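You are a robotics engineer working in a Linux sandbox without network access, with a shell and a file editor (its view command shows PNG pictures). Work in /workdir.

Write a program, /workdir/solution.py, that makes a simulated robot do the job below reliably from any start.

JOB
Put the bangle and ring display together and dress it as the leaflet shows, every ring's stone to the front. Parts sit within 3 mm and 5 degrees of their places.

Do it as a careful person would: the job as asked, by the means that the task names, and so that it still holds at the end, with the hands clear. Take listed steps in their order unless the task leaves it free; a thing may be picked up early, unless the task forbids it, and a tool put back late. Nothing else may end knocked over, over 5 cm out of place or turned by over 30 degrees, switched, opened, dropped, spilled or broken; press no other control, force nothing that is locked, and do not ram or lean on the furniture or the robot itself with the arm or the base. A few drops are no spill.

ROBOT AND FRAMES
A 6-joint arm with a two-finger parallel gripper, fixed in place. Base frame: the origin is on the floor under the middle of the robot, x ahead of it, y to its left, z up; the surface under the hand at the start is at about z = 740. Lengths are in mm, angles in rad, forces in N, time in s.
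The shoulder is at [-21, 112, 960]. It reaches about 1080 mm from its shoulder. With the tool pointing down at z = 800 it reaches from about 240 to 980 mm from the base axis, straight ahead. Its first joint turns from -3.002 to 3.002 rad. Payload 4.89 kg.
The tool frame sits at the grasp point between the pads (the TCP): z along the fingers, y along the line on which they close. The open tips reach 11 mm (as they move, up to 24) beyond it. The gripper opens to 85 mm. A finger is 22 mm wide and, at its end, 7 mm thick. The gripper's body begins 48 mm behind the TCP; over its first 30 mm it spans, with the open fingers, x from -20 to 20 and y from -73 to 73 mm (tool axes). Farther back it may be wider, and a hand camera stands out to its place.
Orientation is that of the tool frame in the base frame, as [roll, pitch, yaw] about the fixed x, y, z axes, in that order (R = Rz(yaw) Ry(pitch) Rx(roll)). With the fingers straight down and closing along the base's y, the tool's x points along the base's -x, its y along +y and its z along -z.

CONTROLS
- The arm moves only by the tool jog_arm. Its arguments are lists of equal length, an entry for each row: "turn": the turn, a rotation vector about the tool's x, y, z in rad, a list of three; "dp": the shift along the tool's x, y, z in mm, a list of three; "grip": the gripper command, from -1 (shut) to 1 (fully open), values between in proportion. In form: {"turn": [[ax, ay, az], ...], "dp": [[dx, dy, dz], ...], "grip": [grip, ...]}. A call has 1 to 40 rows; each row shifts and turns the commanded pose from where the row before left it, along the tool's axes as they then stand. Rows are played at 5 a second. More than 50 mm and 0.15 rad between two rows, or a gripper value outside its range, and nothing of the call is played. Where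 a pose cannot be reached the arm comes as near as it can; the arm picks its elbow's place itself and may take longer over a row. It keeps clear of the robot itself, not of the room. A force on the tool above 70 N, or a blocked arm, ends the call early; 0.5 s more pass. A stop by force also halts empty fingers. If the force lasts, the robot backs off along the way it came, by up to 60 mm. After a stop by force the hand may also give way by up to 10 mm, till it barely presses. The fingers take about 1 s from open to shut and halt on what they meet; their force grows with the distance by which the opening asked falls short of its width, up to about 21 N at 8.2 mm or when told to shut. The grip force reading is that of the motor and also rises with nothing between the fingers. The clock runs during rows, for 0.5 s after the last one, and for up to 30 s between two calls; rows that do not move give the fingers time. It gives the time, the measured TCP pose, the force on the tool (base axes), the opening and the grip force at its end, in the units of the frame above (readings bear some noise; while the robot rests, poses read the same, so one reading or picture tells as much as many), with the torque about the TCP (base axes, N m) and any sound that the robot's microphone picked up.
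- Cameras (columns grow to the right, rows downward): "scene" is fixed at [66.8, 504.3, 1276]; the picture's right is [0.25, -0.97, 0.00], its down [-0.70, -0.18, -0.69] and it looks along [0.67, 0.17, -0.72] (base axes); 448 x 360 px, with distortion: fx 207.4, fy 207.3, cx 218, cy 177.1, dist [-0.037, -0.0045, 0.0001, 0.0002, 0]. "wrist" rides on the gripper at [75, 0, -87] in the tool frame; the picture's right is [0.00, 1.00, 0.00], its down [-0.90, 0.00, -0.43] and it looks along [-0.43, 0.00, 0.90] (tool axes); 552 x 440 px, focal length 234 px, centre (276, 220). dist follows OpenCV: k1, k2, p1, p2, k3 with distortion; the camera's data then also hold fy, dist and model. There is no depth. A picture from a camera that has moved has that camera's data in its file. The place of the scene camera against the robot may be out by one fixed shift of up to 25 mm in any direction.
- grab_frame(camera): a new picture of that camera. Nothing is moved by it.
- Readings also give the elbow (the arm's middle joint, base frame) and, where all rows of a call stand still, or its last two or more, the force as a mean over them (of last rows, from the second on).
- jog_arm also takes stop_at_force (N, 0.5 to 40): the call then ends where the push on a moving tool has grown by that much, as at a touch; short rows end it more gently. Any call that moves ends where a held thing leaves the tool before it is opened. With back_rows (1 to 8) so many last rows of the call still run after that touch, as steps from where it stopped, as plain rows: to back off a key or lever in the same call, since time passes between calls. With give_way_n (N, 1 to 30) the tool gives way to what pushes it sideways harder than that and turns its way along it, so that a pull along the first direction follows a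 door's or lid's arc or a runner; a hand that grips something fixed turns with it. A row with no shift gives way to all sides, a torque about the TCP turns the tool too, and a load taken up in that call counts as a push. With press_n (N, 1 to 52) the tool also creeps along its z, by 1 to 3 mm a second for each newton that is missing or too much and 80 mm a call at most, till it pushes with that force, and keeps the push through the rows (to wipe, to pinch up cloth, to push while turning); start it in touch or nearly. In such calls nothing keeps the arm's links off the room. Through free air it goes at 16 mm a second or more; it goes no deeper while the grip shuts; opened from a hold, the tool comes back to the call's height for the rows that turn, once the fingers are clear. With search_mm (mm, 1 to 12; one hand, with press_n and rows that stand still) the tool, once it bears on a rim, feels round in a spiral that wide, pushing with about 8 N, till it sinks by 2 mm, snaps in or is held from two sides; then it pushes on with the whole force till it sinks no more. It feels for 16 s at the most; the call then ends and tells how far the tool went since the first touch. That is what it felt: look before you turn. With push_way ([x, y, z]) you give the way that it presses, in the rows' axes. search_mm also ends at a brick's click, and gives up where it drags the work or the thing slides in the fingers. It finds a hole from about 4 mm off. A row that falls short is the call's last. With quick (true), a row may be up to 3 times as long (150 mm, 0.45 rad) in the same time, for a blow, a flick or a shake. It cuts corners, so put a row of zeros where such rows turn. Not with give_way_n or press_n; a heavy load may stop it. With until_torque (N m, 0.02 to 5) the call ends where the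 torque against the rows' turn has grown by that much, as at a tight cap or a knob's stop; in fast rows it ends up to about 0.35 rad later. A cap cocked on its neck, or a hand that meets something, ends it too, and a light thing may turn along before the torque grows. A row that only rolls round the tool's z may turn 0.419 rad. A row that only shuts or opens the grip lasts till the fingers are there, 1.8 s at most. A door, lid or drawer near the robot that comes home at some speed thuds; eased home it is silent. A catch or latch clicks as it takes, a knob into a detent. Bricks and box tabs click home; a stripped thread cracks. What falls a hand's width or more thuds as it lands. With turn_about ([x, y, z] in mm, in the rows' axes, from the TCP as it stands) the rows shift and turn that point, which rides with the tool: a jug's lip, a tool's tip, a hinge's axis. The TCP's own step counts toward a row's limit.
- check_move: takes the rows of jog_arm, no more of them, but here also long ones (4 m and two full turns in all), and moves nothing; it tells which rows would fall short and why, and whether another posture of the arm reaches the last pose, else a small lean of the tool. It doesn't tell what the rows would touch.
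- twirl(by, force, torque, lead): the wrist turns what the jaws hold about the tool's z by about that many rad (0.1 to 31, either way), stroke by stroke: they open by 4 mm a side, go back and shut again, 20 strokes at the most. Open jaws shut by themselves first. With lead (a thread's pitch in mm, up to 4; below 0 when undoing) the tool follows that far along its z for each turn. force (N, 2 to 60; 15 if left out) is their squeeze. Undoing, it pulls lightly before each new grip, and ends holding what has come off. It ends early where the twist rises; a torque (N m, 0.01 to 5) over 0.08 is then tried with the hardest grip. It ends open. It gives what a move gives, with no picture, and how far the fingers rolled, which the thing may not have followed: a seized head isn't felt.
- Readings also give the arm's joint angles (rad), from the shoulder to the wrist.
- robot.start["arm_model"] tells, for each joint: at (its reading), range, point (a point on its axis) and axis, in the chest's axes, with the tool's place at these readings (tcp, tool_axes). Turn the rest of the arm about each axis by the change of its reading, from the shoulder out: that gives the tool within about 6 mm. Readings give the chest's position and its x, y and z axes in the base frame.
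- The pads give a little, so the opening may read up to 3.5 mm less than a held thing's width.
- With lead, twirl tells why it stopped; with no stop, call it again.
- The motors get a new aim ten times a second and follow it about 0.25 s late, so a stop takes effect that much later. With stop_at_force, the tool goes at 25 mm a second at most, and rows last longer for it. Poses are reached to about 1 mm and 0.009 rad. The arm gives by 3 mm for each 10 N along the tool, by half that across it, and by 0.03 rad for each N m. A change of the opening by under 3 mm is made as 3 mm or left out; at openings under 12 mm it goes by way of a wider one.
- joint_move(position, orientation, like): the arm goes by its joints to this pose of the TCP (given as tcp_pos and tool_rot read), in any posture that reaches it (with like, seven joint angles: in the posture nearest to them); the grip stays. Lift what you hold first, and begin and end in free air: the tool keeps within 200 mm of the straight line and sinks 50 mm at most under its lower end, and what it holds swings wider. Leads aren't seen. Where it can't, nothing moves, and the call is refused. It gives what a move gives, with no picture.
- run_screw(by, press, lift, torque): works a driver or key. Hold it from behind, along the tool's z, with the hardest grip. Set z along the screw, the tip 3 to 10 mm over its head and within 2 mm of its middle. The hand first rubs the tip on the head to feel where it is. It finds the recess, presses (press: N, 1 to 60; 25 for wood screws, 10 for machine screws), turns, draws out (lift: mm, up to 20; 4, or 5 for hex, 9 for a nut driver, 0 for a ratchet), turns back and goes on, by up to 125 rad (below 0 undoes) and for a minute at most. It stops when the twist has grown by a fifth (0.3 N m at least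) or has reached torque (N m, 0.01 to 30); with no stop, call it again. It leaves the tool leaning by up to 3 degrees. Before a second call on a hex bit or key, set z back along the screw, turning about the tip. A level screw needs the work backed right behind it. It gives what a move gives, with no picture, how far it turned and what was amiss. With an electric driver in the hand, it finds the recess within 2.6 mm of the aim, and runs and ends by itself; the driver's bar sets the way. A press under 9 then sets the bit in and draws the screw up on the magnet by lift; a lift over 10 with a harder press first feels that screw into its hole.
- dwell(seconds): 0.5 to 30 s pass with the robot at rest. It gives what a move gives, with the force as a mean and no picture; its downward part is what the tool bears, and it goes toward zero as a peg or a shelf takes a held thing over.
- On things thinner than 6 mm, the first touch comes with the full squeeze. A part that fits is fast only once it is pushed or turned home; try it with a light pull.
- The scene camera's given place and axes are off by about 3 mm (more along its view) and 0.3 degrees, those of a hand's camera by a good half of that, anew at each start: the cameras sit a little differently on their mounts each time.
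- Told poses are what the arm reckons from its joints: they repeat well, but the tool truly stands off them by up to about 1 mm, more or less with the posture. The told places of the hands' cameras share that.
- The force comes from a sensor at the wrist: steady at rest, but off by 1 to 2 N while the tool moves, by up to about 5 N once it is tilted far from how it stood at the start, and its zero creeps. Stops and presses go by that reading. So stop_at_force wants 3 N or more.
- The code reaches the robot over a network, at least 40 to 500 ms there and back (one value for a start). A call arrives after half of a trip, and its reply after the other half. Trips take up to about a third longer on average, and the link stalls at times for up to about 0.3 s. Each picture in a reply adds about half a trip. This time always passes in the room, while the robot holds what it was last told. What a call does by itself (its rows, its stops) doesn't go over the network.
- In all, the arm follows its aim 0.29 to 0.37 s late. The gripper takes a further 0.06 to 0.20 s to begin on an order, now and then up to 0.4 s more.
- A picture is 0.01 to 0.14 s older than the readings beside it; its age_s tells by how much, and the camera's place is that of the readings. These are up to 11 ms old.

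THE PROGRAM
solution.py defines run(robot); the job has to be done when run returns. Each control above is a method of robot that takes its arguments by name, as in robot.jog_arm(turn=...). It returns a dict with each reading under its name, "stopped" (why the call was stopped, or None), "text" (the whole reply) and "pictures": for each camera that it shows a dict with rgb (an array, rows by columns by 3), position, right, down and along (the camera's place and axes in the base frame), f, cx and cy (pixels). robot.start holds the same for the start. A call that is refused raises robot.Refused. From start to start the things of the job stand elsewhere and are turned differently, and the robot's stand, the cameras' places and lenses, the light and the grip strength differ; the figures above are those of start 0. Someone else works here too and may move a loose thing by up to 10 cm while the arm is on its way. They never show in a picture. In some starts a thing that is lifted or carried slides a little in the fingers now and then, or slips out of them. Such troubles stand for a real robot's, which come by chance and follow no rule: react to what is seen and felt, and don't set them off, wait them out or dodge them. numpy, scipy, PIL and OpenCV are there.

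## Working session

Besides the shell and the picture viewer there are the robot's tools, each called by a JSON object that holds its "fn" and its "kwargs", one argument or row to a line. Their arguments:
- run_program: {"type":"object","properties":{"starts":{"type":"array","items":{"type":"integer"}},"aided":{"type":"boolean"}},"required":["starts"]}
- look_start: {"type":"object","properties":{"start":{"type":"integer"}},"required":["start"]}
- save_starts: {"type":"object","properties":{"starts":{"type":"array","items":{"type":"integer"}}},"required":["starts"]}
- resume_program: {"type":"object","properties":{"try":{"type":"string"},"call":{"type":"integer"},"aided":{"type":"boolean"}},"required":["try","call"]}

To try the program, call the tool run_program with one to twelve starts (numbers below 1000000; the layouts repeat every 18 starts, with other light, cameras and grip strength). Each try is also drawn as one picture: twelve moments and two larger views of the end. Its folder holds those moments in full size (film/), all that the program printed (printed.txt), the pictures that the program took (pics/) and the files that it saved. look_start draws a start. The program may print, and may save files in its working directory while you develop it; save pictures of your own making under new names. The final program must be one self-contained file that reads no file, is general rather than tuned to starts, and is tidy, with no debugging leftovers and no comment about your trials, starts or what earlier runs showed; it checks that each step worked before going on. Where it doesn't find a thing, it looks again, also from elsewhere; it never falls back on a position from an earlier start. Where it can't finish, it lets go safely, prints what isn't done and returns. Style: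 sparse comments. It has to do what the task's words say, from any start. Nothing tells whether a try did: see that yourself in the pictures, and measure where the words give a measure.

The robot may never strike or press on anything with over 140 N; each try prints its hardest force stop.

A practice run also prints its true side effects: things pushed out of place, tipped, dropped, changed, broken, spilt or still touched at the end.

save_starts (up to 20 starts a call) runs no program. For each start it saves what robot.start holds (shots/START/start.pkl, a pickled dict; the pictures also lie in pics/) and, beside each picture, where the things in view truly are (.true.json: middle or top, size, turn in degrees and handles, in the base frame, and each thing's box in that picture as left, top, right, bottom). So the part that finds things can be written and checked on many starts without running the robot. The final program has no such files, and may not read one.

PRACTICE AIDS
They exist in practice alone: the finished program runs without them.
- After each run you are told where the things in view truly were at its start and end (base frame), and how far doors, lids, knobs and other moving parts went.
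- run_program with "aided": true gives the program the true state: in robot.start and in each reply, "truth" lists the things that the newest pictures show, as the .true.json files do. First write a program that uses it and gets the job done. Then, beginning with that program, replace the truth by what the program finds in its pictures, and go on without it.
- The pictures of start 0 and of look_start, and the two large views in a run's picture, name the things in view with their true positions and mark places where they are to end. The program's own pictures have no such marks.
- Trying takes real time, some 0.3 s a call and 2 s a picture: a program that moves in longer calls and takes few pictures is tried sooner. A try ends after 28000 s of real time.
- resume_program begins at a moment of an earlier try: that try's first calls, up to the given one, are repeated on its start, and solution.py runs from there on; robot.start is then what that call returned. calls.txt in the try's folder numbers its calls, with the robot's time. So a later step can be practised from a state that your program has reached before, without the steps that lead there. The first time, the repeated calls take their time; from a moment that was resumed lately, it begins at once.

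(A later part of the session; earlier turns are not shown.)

View /workdir/v/m_scene0.png

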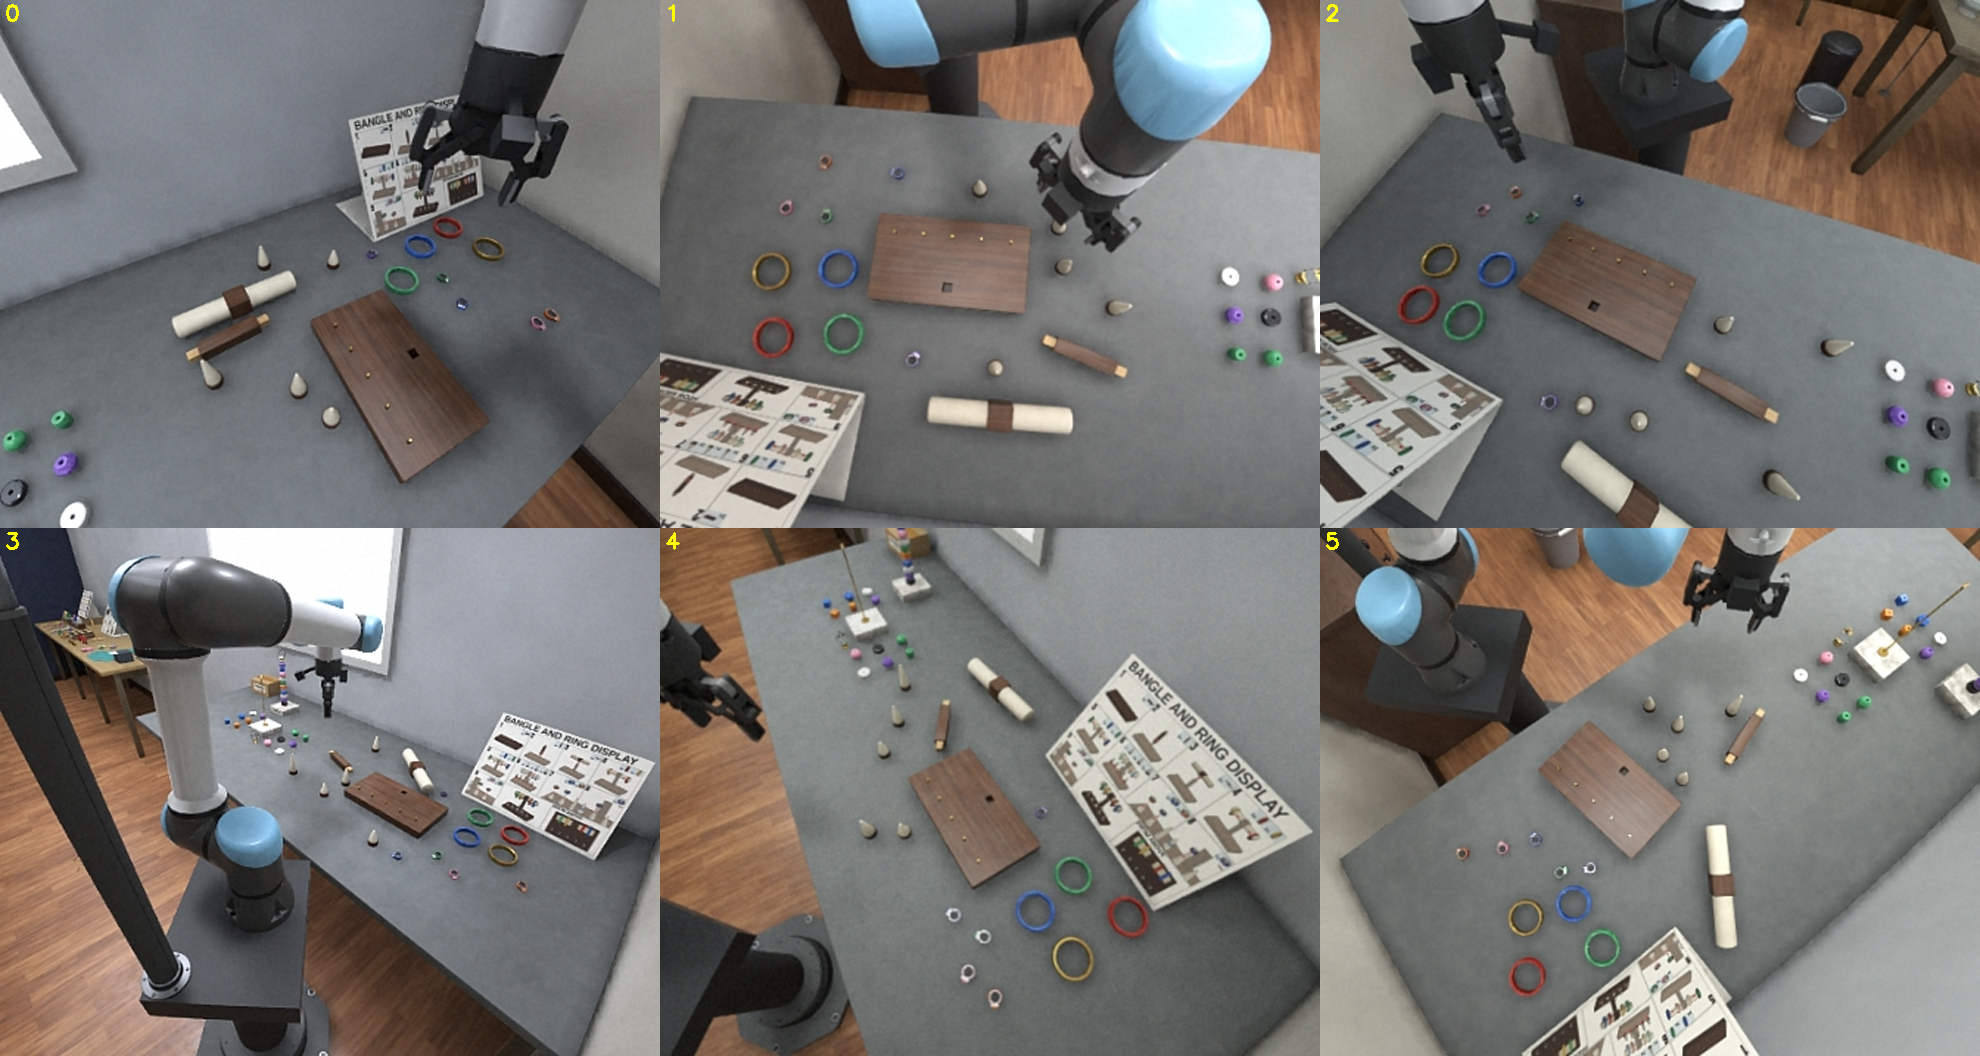

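```bash
cd /workdir; cat > util.py <<'E'
import pickle, json, numpy as np, cv2
def ray(p,u,v):
    if p.get('dist') is not None:
        K=np.array([[p['f'],0,p['cx']],[0,p.get('fy',p['f']),p['cy']],[0,0,1.]])
        x,y=cv2.undistortPoints(np.array([[[u,v]]],float),K,np.array(p['dist'],float))[0,0]
    else: x,y=(u-p['cx'])/p['f'],(v-p['cy'])/p['f']
    return np.array(p['right'])*x+np.array(p['down'])*y+np.array(p['along'])
def onz(p,u,v,z=740):
    r=ray(p,u,v); o=np.array(p['position']); return o+r*(z-o[2])/r[2]
def load(path):
    p=json.load(open(path.replace('.png','.json')))
    for k in ('position','right','down','along'): p[k]=np.array(p[k])
    p['rgb']=cv2.imread(path)[:,:,::-1].copy()
    return p
def start(s): return pickle.load(open(f'/workdir/shots/{s}/start.pkl','rb'))
def truth(s):
    T={}
    for c in ['scene','wrist']:
        for t in json.load(open(f'/workdir/shots/{s}/pics/000_{c}.true.json'))['things']:
            T[(t['name'],tuple(t['centre']))]=t
    return list(T.values())
E
python3 - <<'E'
from util import *
d=start(0);p=d['pictures']['wrist']
print(onz(p,208,355),onz(p,333,282))
p=d['pictures']['scene']
k=448/660
print(onz(p,374*k,240*k),onz(p,484*k,199*k))
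d=start(4);p=d['pictures']['scene']
print(onz(p,(1047-660)*k,(756-528)*k),onz(p,(1153-660)*k,(908-528)*k))
E
```

```text
[964.25432326 234.75683737 740.        ] [706.81332938 554.86772187 740.        ]
[676.07717069 516.98571715 740.        ] [949.18164591 211.55168017 740.        ]
[ 742.05224644 -673.3759816   740.        ] [ 434.6154117  -950.00961537  740.        ]
```

View /workdir/v/m_scene1.png

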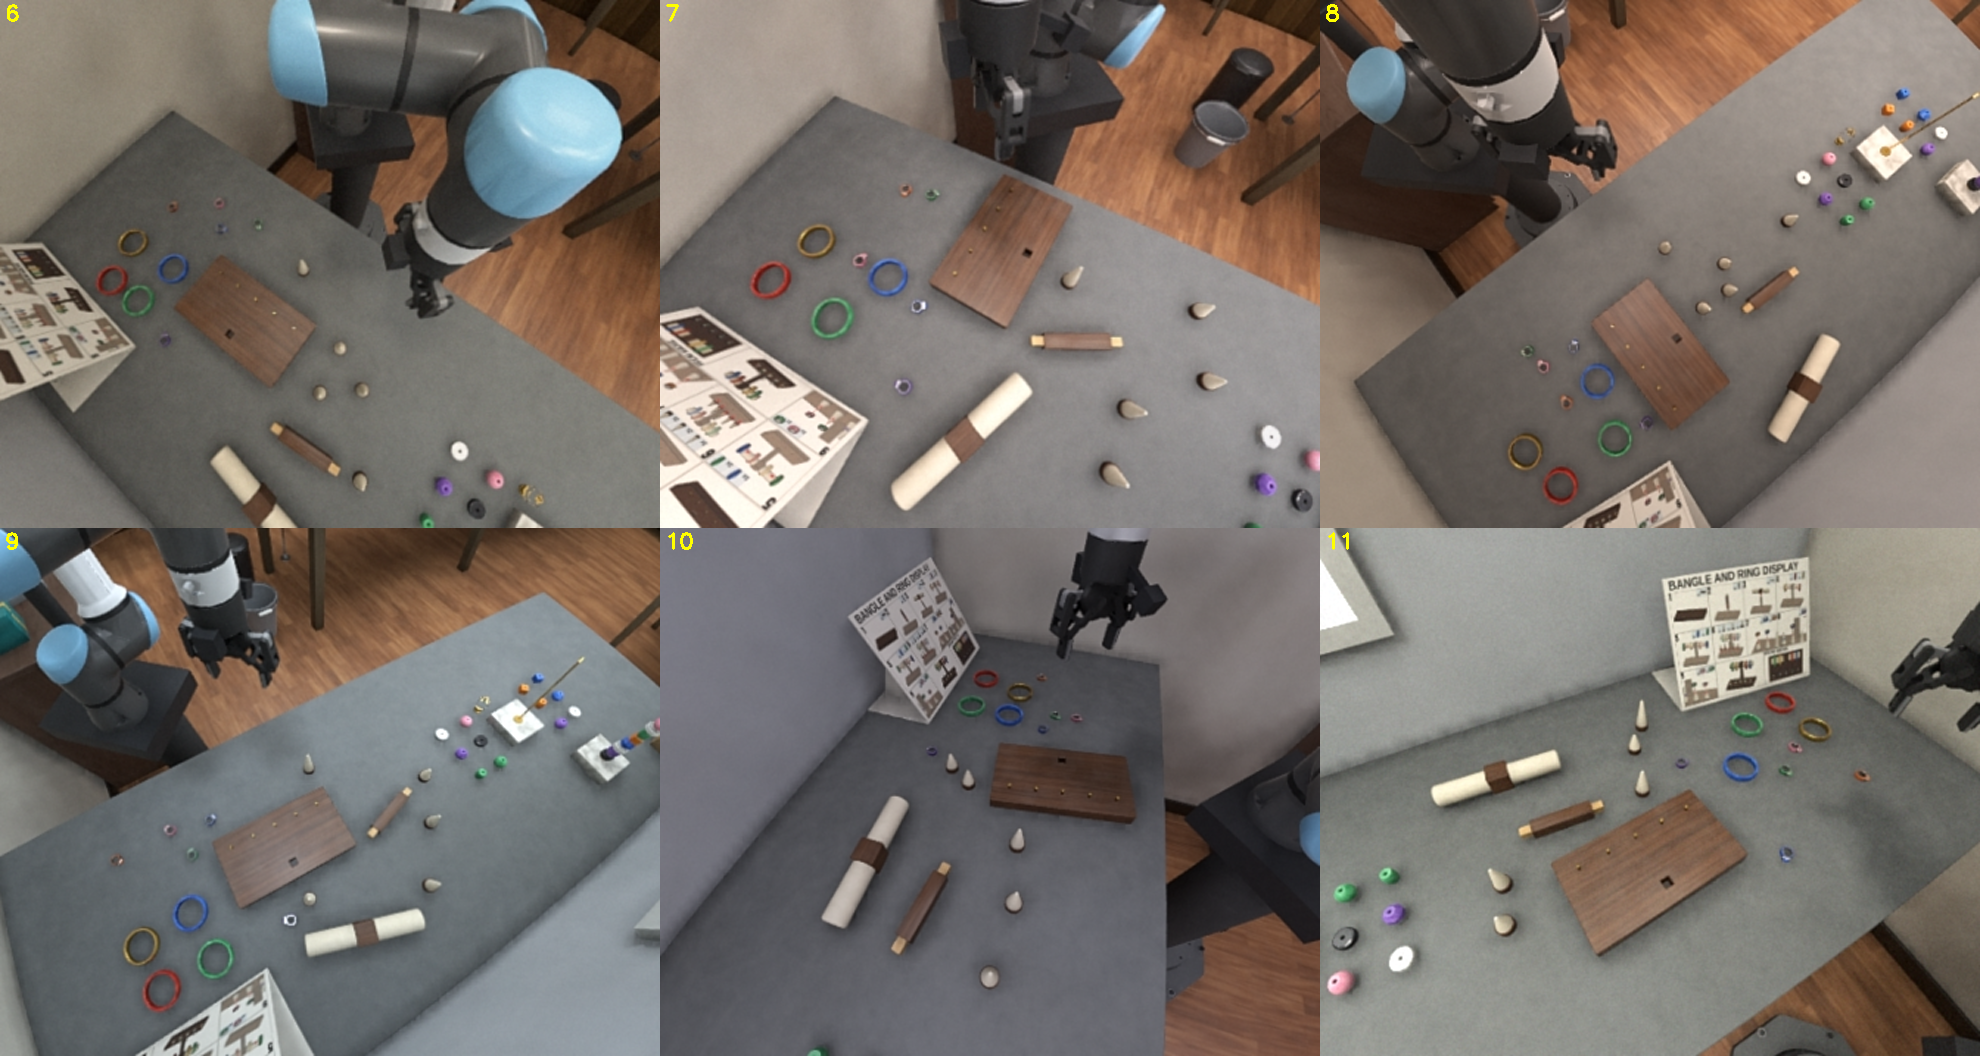

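```bash
cd /workdir; cat > base.py <<'E'
import numpy as np, cv2
from scipy.spatial.transform import Rotation as Rot

def unit(v):
    v=np.asarray(v,float); return v/np.linalg.norm(v)
class Arm:
    def __init__(s,robot):
        s.r=robot; s.grip=1.0; s.take(robot.start)
    def take(s,rep):
        s.rep=rep
        s.p=np.array(rep['tcp_pos'],float); s.R=Rot.from_euler('xyz',rep['tool_rot']).as_matrix()
        return rep
    def rows(s,p,R,step=45,astep=0.14):
        w=Rot.from_matrix(s.R.T@R).as_rotvec(); d=p-s.p
        n=int(max(1,np.ceil(np.linalg.norm(d)/step),np.ceil(np.linalg.norm(w)/astep)))
        T=[];D=[]
        for i in range(n):
            Ri=s.R@Rot.from_rotvec(w*i/n).as_matrix()
            T.append((w/n).tolist()); D.append((Ri.T@d/n).tolist())
        return T,D
    def go(s,p,R=None,step=45,**kw):
        R=s.R if R is None else R
        T,D=s.rows(np.array(p,float),R,step)
        for i in range(0,len(T),40):
            rep=s.take(s.r.jog_arm(turn=T[i:i+40],dp=D[i:i+40],grip=[s.grip]*len(T[i:i+40]),**kw))
            if rep['stopped']: print('stopped',rep['stopped']); break
        return rep
    def pic(s,cam='wrist'):
        return s.r.grab_frame(camera=cam)['pictures'][cam]
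CAM_P=np.array([75,0,-87.]); CAM_R=np.array([[0,1,0],[-0.9026,0,-0.4305],[-0.4305,0,0.9026]]).T
def cam_pose(pos,along,down):
    a=unit(along); d=unit(down-a*(np.dot(down,a))); r=np.cross(d,a)
    R=np.array([r,d,a]).T@CAM_R.T
    R=Rot.from_matrix(R).as_matrix()
    return pos-R@CAM_P,R
E
cat base.py > solution.py; cat >> solution.py <<'E'
def run(robot):
    A=Arm(robot)
    c=np.array([822,380,740.]); e=unit([265,-310,0]); n=np.array([e[1],-e[0],0])
    t=np.radians(22); up=np.array([0,0,np.cos(t)])-n*np.sin(t); nn=n*np.cos(t)+np.array([0,0,np.sin(t)])
    for (a,b,d) in [(0,170,330),(0,200,260)]:
        p,R=cam_pose(c+a*e+b*up+d*nn,-nn,up)
        T,D=A.rows(p,R)
        print(robot.check_move(turn=T,dp=D,grip=[1]*len(T)))
        rep=A.go(p,R); print(p,A.p,rep['text'],list(rep['pictures']))
        A.pic()
    A.pic('scene')
E
```

```text
(no output)
```

{"fn": "run_program", "kwargs": {
  "starts": [0],
  "aided": true
}}

```text
start 0: the program ran to its end; ended at 4 s after 7 calls; force stops 0; side effects: none; picture: runs/003_start0/film.png
truly, at the start (base frame, mm): display board middle [330.0, 456.0, 761.0], turned -138.0 degrees; square post middle [317.0, 760.0, 754.0], turned 48.0 degrees; bangle bar middle [393.0, 778.0, 763.0], turned -46.0 degrees; jade bangle middle [552.0, 451.0, 747.0], turned -50.0 degrees; gilt bangle middle [711.0, 245.0, 747.0], turned -64.0 degrees; carnelian bangle middle [773.0, 343.0, 747.0], turned -38.0 degrees; lapis bangle middle [677.0, 413.0, 747.0], turned -65.0 degrees; short ring cone middle [227.0, 537.0, 766.0], turned -99.0 degrees; orange enamel ring middle [535.0, 131.0, 744.0], turned -37.0 degrees; medium ring cone middle [258.0, 602.0, 774.0], turned -91.0 degrees; blue enamel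 ring middle [520.0, 317.0, 744.0], turned -106.0 degrees; tall ring cone middle [234.0, 752.0, 782.0], turned -119.0 degrees; purple enamel ring middle [623.0, 526.0, 744.0], turned 27.0 degrees; medium ring cone middle [520.0, 773.0, 774.0], turned 103.0 degrees; green enamel ring middle [586.0, 356.0, 744.0], turned -25.0 degrees; short ring cone middle [565.0, 613.0, 766.0], turned -18.0 degrees
truly, at the end (base frame, mm): display board middle [330.0, 456.0, 761.0], turned -138.0 degrees; square post middle [317.0, 760.0, 754.0], turned 48.0 degrees; bangle bar middle [393.0, 778.0, 763.0], turned -46.0 degrees; jade bangle middle [552.0, 451.0, 747.0], turned -50.0 degrees; gilt bangle middle [711.0, 245.0, 747.0], turned -64.0 degrees; carnelian bangle middle [773.0, 343.0, 747.0], turned -38.0 degrees; lapis bangle middle [677.0, 413.0, 747.0], turned -65.0 degrees; short ring cone middle [227.0, 537.0, 766.0], turned -99.0 degrees; orange enamel ring middle [535.0, 131.0, 744.0], turned -37.0 degrees; medium ring cone middle [258.0, 602.0, 774.0], turned -91.0 degrees; blue enamel ring middle [520.0, 317.0, 744.0], turned -106.0 degrees; tall ring cone middle [234.0, 752.0, 782.0], turned -119.0 degrees; purple enamel ring middle [623.0, 526.0, 744.0], turned 27.0 degrees; medium ring cone middle [520.0, 773.0, 774.0], turned 103.0 degrees; green enamel ring middle [586.0, 356.0, 744.0], turned -25.0 degrees; short ring cone middle [565.0, 613.0, 766.0], turned -18.0 degrees
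bar', 'centre': [393.0, 778.0, 763.0], 'size': [256.0, 46.0, 46.0], 'yaw': -46.0, 'tilt': 0, 'foot_top_z': [740.0, 786.0]}, {'name': 'jade bangle', 'centre': [552.0, 451.0, 747.0], 'size': [74.0, 74.0, 15.0], 'yaw': -50.0, 'tilt': 0, 'foot_top_z': [740.0, 755.0]}, {'name': 'gilt bangle', 'centre': [711.0, 245.0, 747.0], 'size': [74.0, 74.0, 15.0], 'yaw': -64.0, 'tilt': 0, 'foot_top_z': [740.0, 755.0]}, {'name': 'carnelian bangle', 'centre': [773.0, 343.0, 747.0], 'size': [74.0, 74.0, 15.0], 'yaw': -38.0, 'tilt': 0, 'foot_top_z': [740.0, 755.0]}, {'name': 'lapis bangle', 'centre': [677.0, 413.0, 747.0], 'size': [74.0, 74.0, 15.0], 'yaw': -65.0, 'tilt': 0, 'foot_top_z': [740.0, 755.0]}, {'name': 'short ring cone', 'centre': [227.0, 537.0, 766.0], 'size': [30.0, 31.0, 52.0], 'yaw': -99.0, 'tilt': 0, 'foot_top_z': [740.0, 792.0]}, {'name': 'orange enamel ring', 'centre': [535.0, 131.0, 744.0], 'size': [23.0, 31.0, 9.0], 'yaw': -37.0, 'tilt': 0, 'foot_top_z': [740.0, 749.0]}, {'name': 'medium ring cone', 'centre': [258.0, 602.0, 774.0], 'size': [30.0, 31.0, 68.0], 'yaw': -91.0, 'tilt': 0, 'foot_top_z': [740.0, 808.0]}, {'name': 'blue enamel ring', 'centre': [520.0, 317.0, 744.0], 'size': [23.0, 31.0, 9.0], 'yaw': -106.0, 'tilt': 0, 'foot_top_z': [740.0, 749.0]}, {'name': 'tall ring cone', 'centre': [234.0, 752.0, 782.0], 'size': [30.0, 31.0, 84.0], 'yaw': -119.0, 'tilt': 0, 'foot_top_z': [740.0, 824.0]}, {'name': 'purple enamel ring', 'centre': [623.0, 526.0, 744.0], 'size': [23.0, 31.0, 9.0], 'yaw': 27.0, 'tilt': 0, 'foot_top_z': [740.0, 749.0]}, {'name': 'medium ring cone', 'centre': [520.0, 773.0, 774.0], 'size': [30.0, 31.0, 68.0], 'yaw': 103.0, 'tilt': 0, 'foot_top_z': [740.0, 808.0]}, {'name': 'green enamel ring', 'centre': [586.0, 356.0, 744.0], 'size': [23.0, 31.0, 9.0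], 'yaw': -25.0, 'tilt': 0, 'foot_top_z': [740.0, 749.0]}, {'name': 'short ring cone', 'centre': [565.0, 613.0, 766.0], 'size': [30.0, 31.0, 52.0], 'yaw': -18.0, 'tilt': 0, 'foot_top_z': [740.0, 792.0]}], 'pictures': {}}
[ 782.41735379  346.16322179 1009.36248766] [ 783.1  346.6 1010. ] time_s: 3.8
tcp_pos: [783.1, 346.6, 1010.0]
tool_rot: [3.136, 0.747, -2.434]
force: [0.1, -0.5, 0.6]
torque: [0.01, 0.09, 0.01]
width: 85.1
grip_force: 0.1
joint angles: [0.171, 0.532, 0.0, 1.578, 2.779, 1.213, -0.412]
elbow: [271.1, 44.1, 1326.1]
joints allow a turn about the tool's z of: [3.316, -2.618]
chest position: [-0.0, -0.0, 959.9]
chest axes: [[1.0, 0.0, 0.0], [0.0, 1.0, 0.0], [0.0, 0.0, 1.0]] []
```

```bash
cd /workdir; ls runs/003_start0 runs/003_start0/pics; cat runs/003_start0/calls.txt | cut -c1-200; python3 -c "
import cv2,glob
fs=sorted(glob.glob('runs/003_start0/pics/*wrist.png'))
print(fs)
im=cv2.imread(fs[-1]); cv2.imwrite('v/a.png',cv2.resize(im[::-1,::-1],None,fx=3,fy=3,interpolation=cv2.INTER_CUBIC))
"
```

```text
runs/003_start0:
calls.txt
film
film.png
pics
printed.txt
solution.py

runs/003_start0/pics:
000_scene.json
000_scene.png
000_wrist.json
000_wrist.png
003_wrist.json
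003_wrist.png
006_wrist.json
006_wrist.png
007_scene.json
007_scene.png
1 0.1 s check_move
2 2.4 s jog_arm
3 2.5 s grab_frame
4 2.6 s check_move
5 3.8 s jog_arm
6 3.8 s grab_frame
7 3.9 s grab_frame
['runs/003_start0/pics/000_wrist.png', 'runs/003_start0/pics/003_wrist.png', 'runs/003_start0/pics/006_wrist.png']
```

View /workdir/v/a.png

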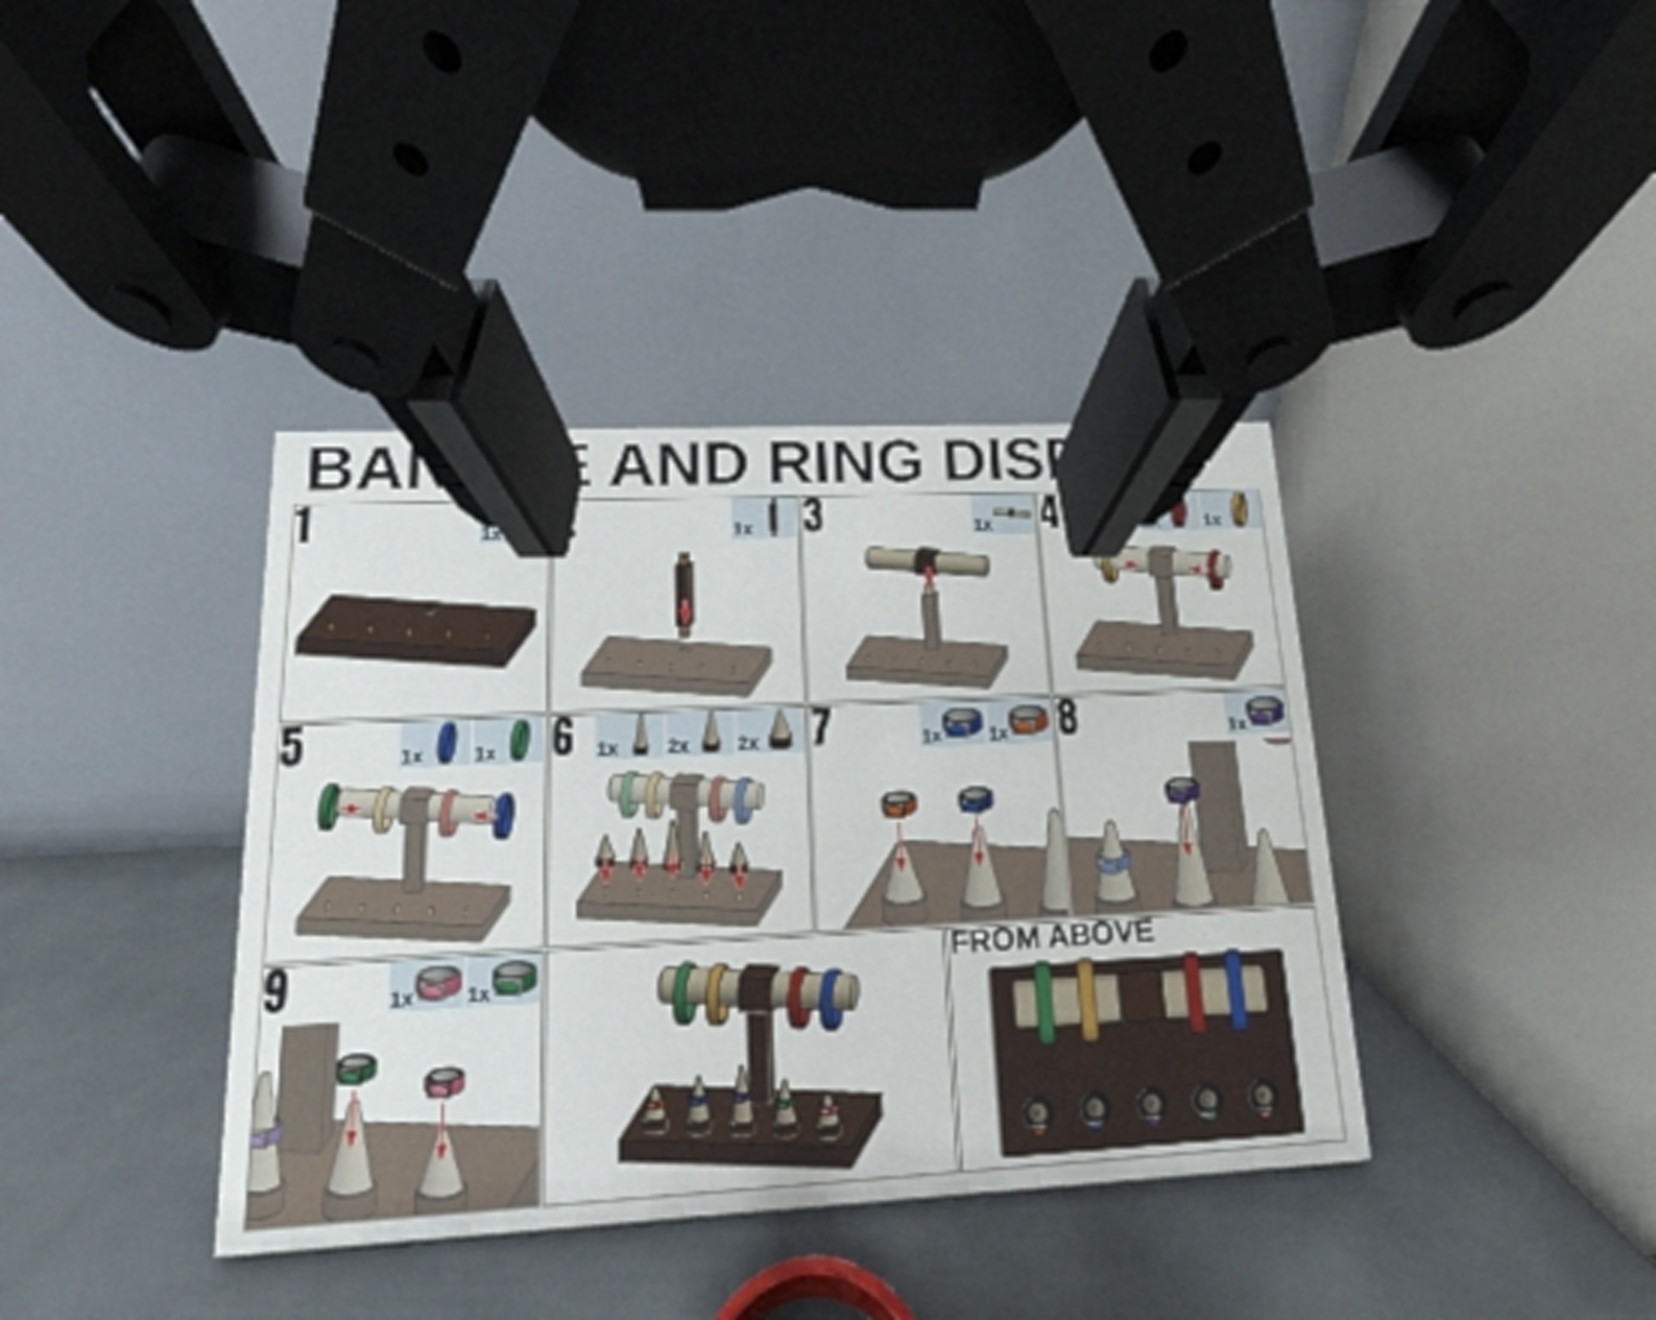

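View /workdir/runs/003_start0/film.png

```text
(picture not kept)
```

```bash
cd /workdir; ls runs/003_start0/film; head -c 600 runs/003_start0/printed.txt; python3 -c "
import cv2;print(cv2.imread('runs/003_start0/film.png').shape)"
```

```text
00_0s.png
01_0s.png
02_0s.png
03_4s.png
04_4s.png
05_4s.png
06_4s.png
07_4s.png
08_4s.png
09_4s.png
10_4s.png
11_4s.png
{'stopped': None, 'text': 'every row is in reach', 'every row is in reach': '', 'truth': [{'name': 'display board', 'centre': [330.0, 456.0, 761.0], 'size': [300.0, 170.0, 43.0], 'yaw': -138.0, 'tilt': 0, 'foot_top_z': [740.0, 783.0]}, {'name': 'square post', 'centre': [317.0, 760.0, 754.0], 'size': [28.0, 28.0, 164.0], 'yaw': 48.0, 'tilt': 90, 'foot_top_z': [740.0, 768.0]}, {'name': 'bangle bar', 'centre': [393.0, 778.0, 763.0], 'size': [256.0, 46.0, 46.0], 'yaw': -46.0, 'tilt': 0, 'foot_top_z': [740.0, 786.0]}, {'name': 'jade bangle', 'centre': [552.0, 451.0, 747.0], 'size': [74.0, 74.0, 15.(1000, 1280, 3)
```

```bash
cd /workdir; python3 - <<'E'
from util import *
p=load('runs/003_start0/pics/006_wrist.png')
def px(x,y): return 551-((x+.5)/3-.5),439-((y+.5)/3-.5)
bl=onz(p,*px(216,1256),741);br=onz(p,*px(1369,1160),741)
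print(bl,br,np.linalg.norm(br-bl))
e=(br-bl)/np.linalg.norm(br-bl)
for c,b in ((px(275,431),bl),(px(1270,422),br)):
    r=ray(p,*c);o=p['position'];t=np.dot(b-o,e)/np.dot(r,e);q=o+t*r;print(q,q-b,np.linalg.norm(q-b),np.degrees(np.arccos((q-b)[2]/np.linalg.norm(q-b))))
E
```

```text
[672.10913811 530.18855643 741.        ] [970.93017903 230.6106583  741.        ] 423.1322861020766
[ 777.52676211  635.33985207 1003.91345046] [105.417624   105.15129564 262.91345046] 302.14756801745955 29.524023307067587
[1077.3166127   336.728316   1004.64114597] [106.38643367 106.1176577  263.64114597] 303.45623142604734 29.6811309254411
```

```bash
cd /workdir; cat base.py > solution.py; cat >> solution.py <<'E'
def down(yaw,tilt=0):
    # camera side of the tool points along yaw
    x=np.array([np.cos(yaw),np.sin(yaw),0]); z=np.array([0,0,-1.]); R=np.array([x,np.cross(z,x),z]).T
    return R@Rot.from_rotvec([0,tilt,0]).as_matrix()
def run(robot):
    A=Arm(robot)
    bl=np.array([672.1,530.2,741]); e=unit([298.8,-299.6,0]); n=np.array([e[1],-e[0],0])
    t=np.radians(29.6); up=np.array([0,0,np.cos(t)])-n*np.sin(t); nn=n*np.cos(t)+np.array([0,0,np.sin(t)])
    R=np.array([-up,np.cross(-nn,-up),-nn]).T
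    A.go(bl+210*e+200*up+150*nn,R)
    for (a,b) in [(340,45),(330,35),(190,40),(60,45),(60,135),(160,135),(260,135),(360,135),(360,210),(260,210),(160,210),(60,210)]:
        A.go(bl+a*e+(b+60)*up+30*nn,R); A.pic()
    A.go(bl+210*e+250*up+150*nn,R)
    R0=down(np.pi)
    A.go([600,400,1000],R0)
    for xy,z in [((330,456),900),((370,420),820),((290,490),820),((317,760),830),((393,778),830),((552,451),790),((520,317),775),((535,131),775),((258,602),830)]:
        A.go([A.p[0],A.p[1],900],R0)
        A.go([xy[0]+45,xy[1],900],R0)
        A.go([xy[0]+45,xy[1],z],R0); A.pic()
E
```

```text
(no output)
```

{"fn": "run_program", "kwargs": {
  "starts": [0]
}}

```text
start 0: the program ran to its end; ended at 70 s after 63 calls; force stops 0; side effects: none; picture: runs/004_start0/film.png
truly, at the start (base frame, mm): display board middle [330.0, 456.0, 761.0], turned -138.0 degrees; square post middle [317.0, 760.0, 754.0], turned 48.0 degrees; bangle bar middle [393.0, 778.0, 763.0], turned -46.0 degrees; jade bangle middle [552.0, 451.0, 747.0], turned -50.0 degrees; gilt bangle middle [711.0, 245.0, 747.0], turned -64.0 degrees; carnelian bangle middle [773.0, 343.0, 747.0], turned -38.0 degrees; lapis bangle middle [677.0, 413.0, 747.0], turned -65.0 degrees; short ring cone middle [227.0, 537.0, 766.0], turned -99.0 degrees; orange enamel ring middle [535.0, 131.0, 744.0], turned -37.0 degrees; medium ring cone middle [258.0, 602.0, 774.0], turned -91.0 degrees; blue enamel ring middle [520.0, 317.0, 744.0], turned -106.0 degrees; tall ring cone middle [234.0, 752.0, 782.0], turned -119.0 degrees; purple enamel ring middle [623.0, 526.0, 744.0], turned 27.0 degrees; medium ring cone middle [520.0, 773.0, 774.0], turned 103.0 degrees; green enamel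 ring middle [586.0, 356.0, 744.0], turned -25.0 degrees; short ring cone middle [565.0, 613.0, 766.0], turned -18.0 degrees
truly, at the end (base frame, mm): display board middle [330.0, 456.0, 761.0], turned -138.0 degrees; square post middle [317.0, 760.0, 754.0], turned 48.0 degrees; bangle bar middle [393.0, 778.0, 763.0], turned -46.0 degrees; jade bangle middle [552.0, 451.0, 747.0], turned -50.0 degrees; short ring cone middle [227.0, 537.0, 766.0], turned -99.0 degrees; orange enamel ring middle [535.0, 131.0, 744.0], turned -37.0 degrees; medium ring cone middle [258.0, 602.0, 774.0], turned -91.0 degrees; blue enamel ring middle [520.0, 317.0, 744.0], turned -106.0 degrees; tall ring cone middle [234.0, 752.0, 782.0], turned -119.0 degrees; medium ring cone middle [520.0, 773.0, 774.0], turned 103.0 degrees; green enamel ring middle [586.0, 356.0, 744.0], turned -25.0 degrees; pink enamel ring middle [505.0, 165.0, 744.0], turned -37.0 degrees; flat moonstone bead middle [-1.0, 850.0, 747.0], turned -72.0 degrees; faceted amethyst bead middle [51.0, 908.0, 753.0], turned -35.0 degrees; barrel jade bead middle [101.0, 962.0, 753.0], turned 2.0 degrees
```

```bash
cd /workdir; cat > rect.py <<'E'
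from util import *
import glob
fs=sorted(glob.glob('runs/004_start0/pics/*wrist.png'))[1:]
print(fs)
bl=np.array([672.1,530.2,741]); e=np.array([298.8,-299.6,0]);e/=np.linalg.norm(e); n=np.array([e[1],-e[0],0])
t=np.radians(29.6); up=np.array([0,0,np.cos(t)])-n*np.sin(t)
def rectify(p,a0,a1,b0,b1,s):
    a,b=np.meshgrid(np.arange(a0,a1,1/s),np.arange(b1,b0,-1/s))
    P=bl+a[...,None]*e+b[...,None]*up-p['position']
    z=P@p['along'];u=P@p['right']/z*p['f']+p['cx'];v=P@p['down']/z*p['f']+p['cy']
    return cv2.remap(p['rgb'],u.astype('f'),v.astype('f'),cv2.INTER_CUBIC)[:,:,::-1]
cv2.imwrite('v/a.png',rectify(load(fs[0]),265,415,0,100,10))
cv2.imwrite('v/a2.png',rectify(load(fs[1]),265,415,0,100,10))
ims=[rectify(load(fs[i]),a-70,a+70,b-45,b+50,4.5) for i,(a,b) in zip(range(2,12),[(190,45),(60,45),(60,135),(160,135),(260,135),(360,135),(360,215),(260,215),(160,215),(60,215)])]
cv2.imwrite('v/b.png',np.vstack([np.hstack(ims[0:3]),np.hstack(ims[3:6]),np.hstack(ims[6:9])]))
E
python3 rect.py
```

```text
['runs/004_start0/pics/003_wrist.png', 'runs/004_start0/pics/006_wrist.png', 'runs/004_start0/pics/008_wrist.png', 'runs/004_start0/pics/010_wrist.png', 'runs/004_start0/pics/012_wrist.png', 'runs/004_start0/pics/015_wrist.png', 'runs/004_start0/pics/017_wrist.png', 'runs/004_start0/pics/019_wrist.png', 'runs/004_start0/pics/022_wrist.png', 'runs/004_start0/pics/024_wrist.png', 'runs/004_start0/pics/026_wrist.png', 'runs/004_start0/pics/028_wrist.png', 'runs/004_start0/pics/036_wrist.png', 'runs/004_start0/pics/041_wrist.png', 'runs/004_start0/pics/045_wrist.png', 'runs/004_start0/pics/050_wrist.png', 'runs/004_start0/pics/055_wrist.png', 'runs/004_start0/pics/060_wrist.png', 'runs/004_start0/pics/064_wrist.png', 'runs/004_start0/pics/069_wrist.png', 'runs/004_start0/pics/074_wrist.png']
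```

View /workdir/v/a.png

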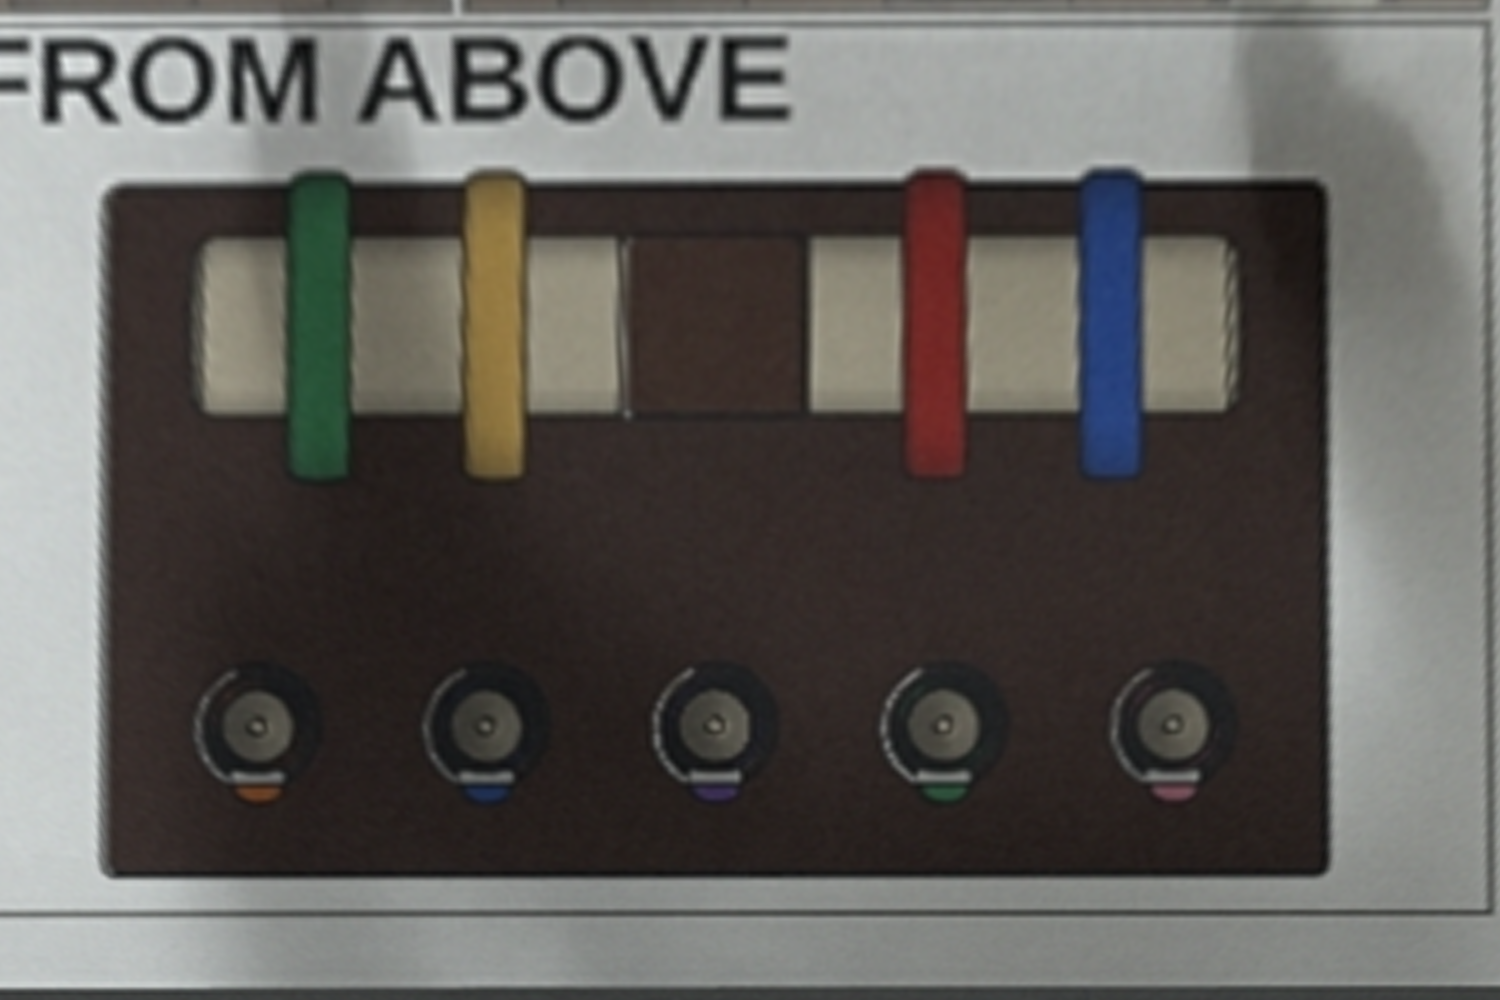

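View /workdir/v/b.png

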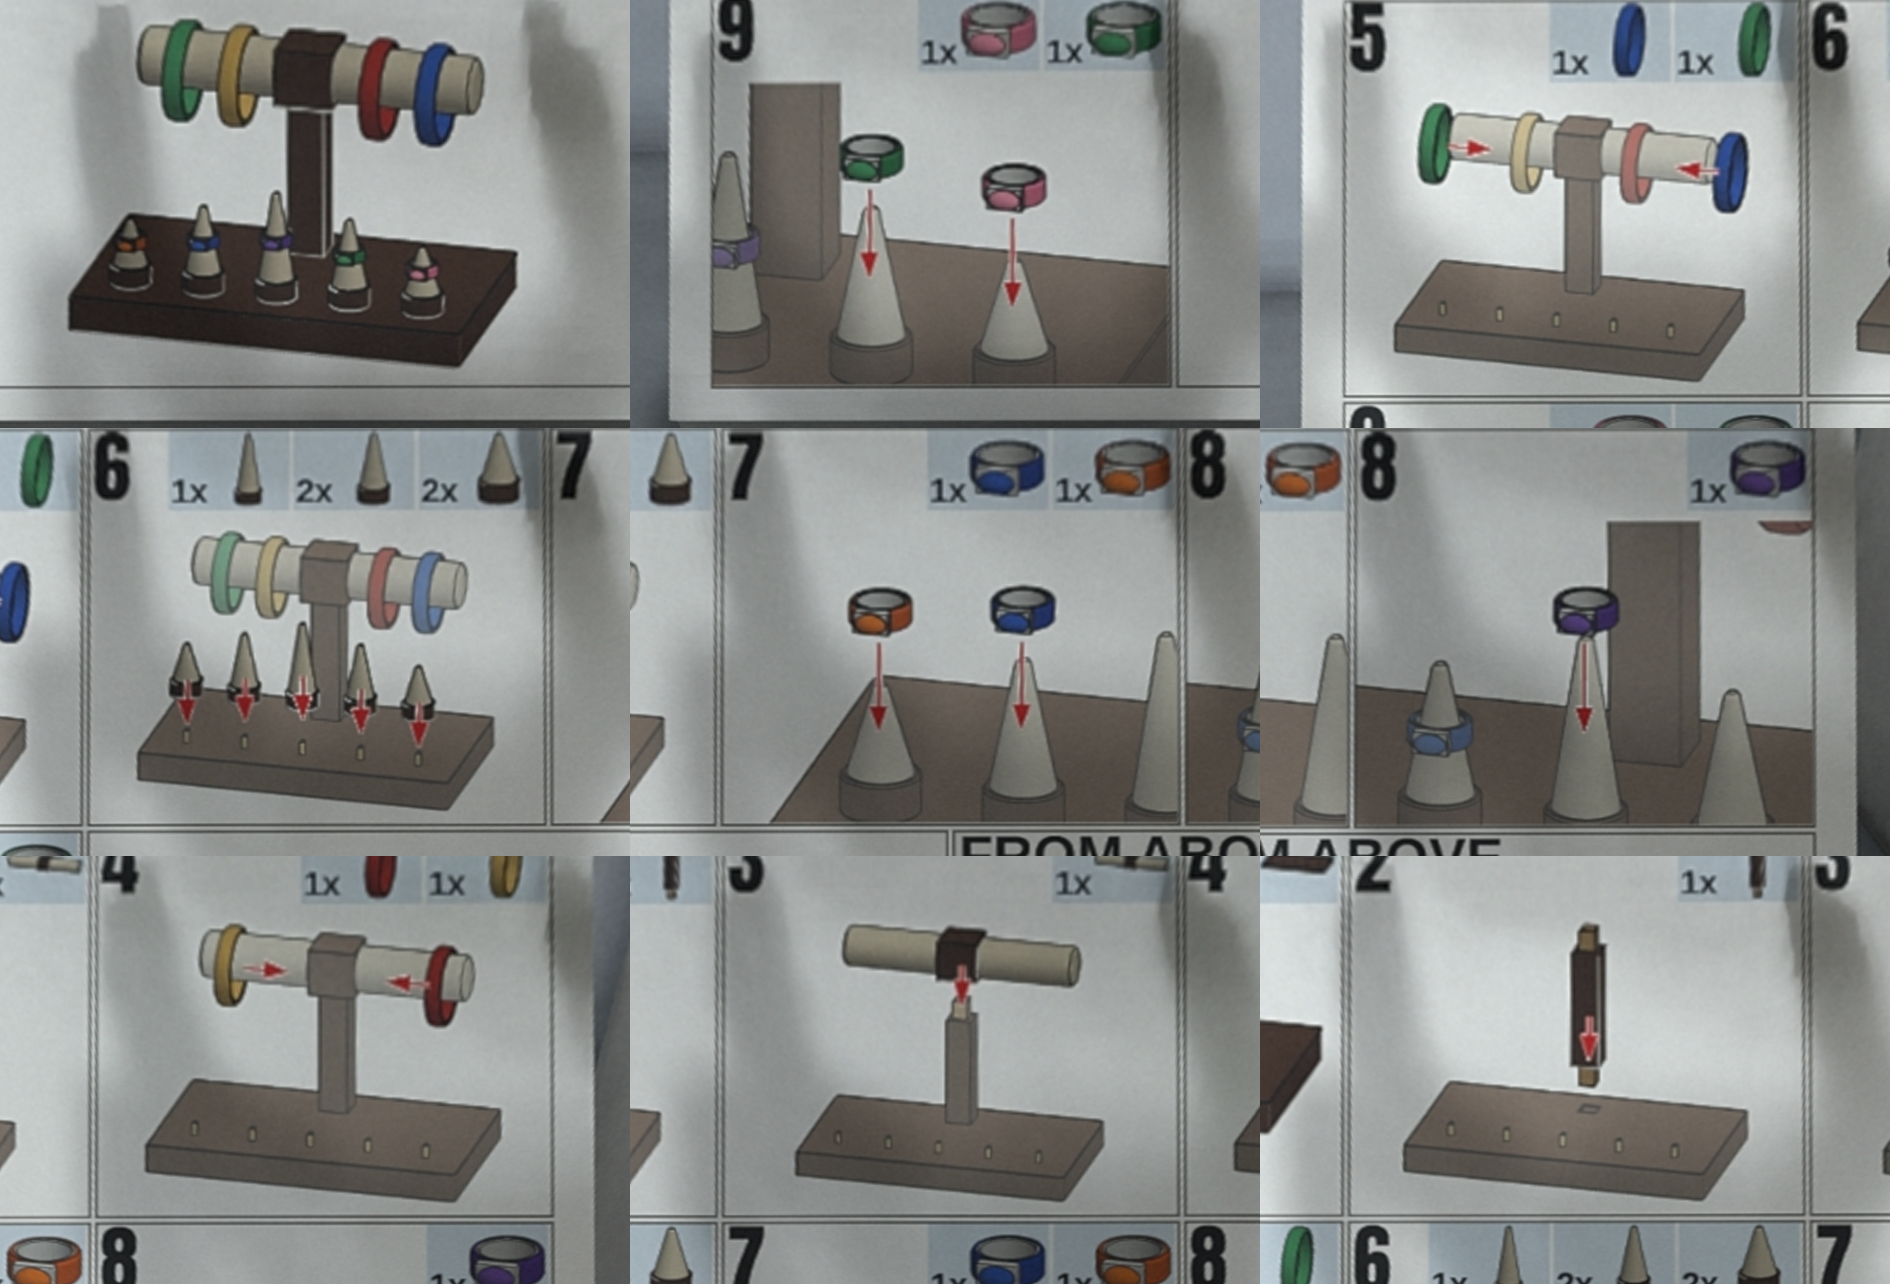

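```bash
cd /workdir; python3 - <<'E'
import cv2,glob,numpy as np
fs=sorted(glob.glob('runs/004_start0/pics/*wrist.png'))[13:]
ims=[cv2.resize(cv2.imread(f)[:330],None,fx=1.2,fy=1.2,interpolation=cv2.INTER_CUBIC) for f in fs]
cv2.imwrite('v/a.png',np.vstack([np.hstack(ims[0:3]),np.hstack(ims[3:6]),np.hstack(ims[6:9])]))
E
```

```text
(no output)
```

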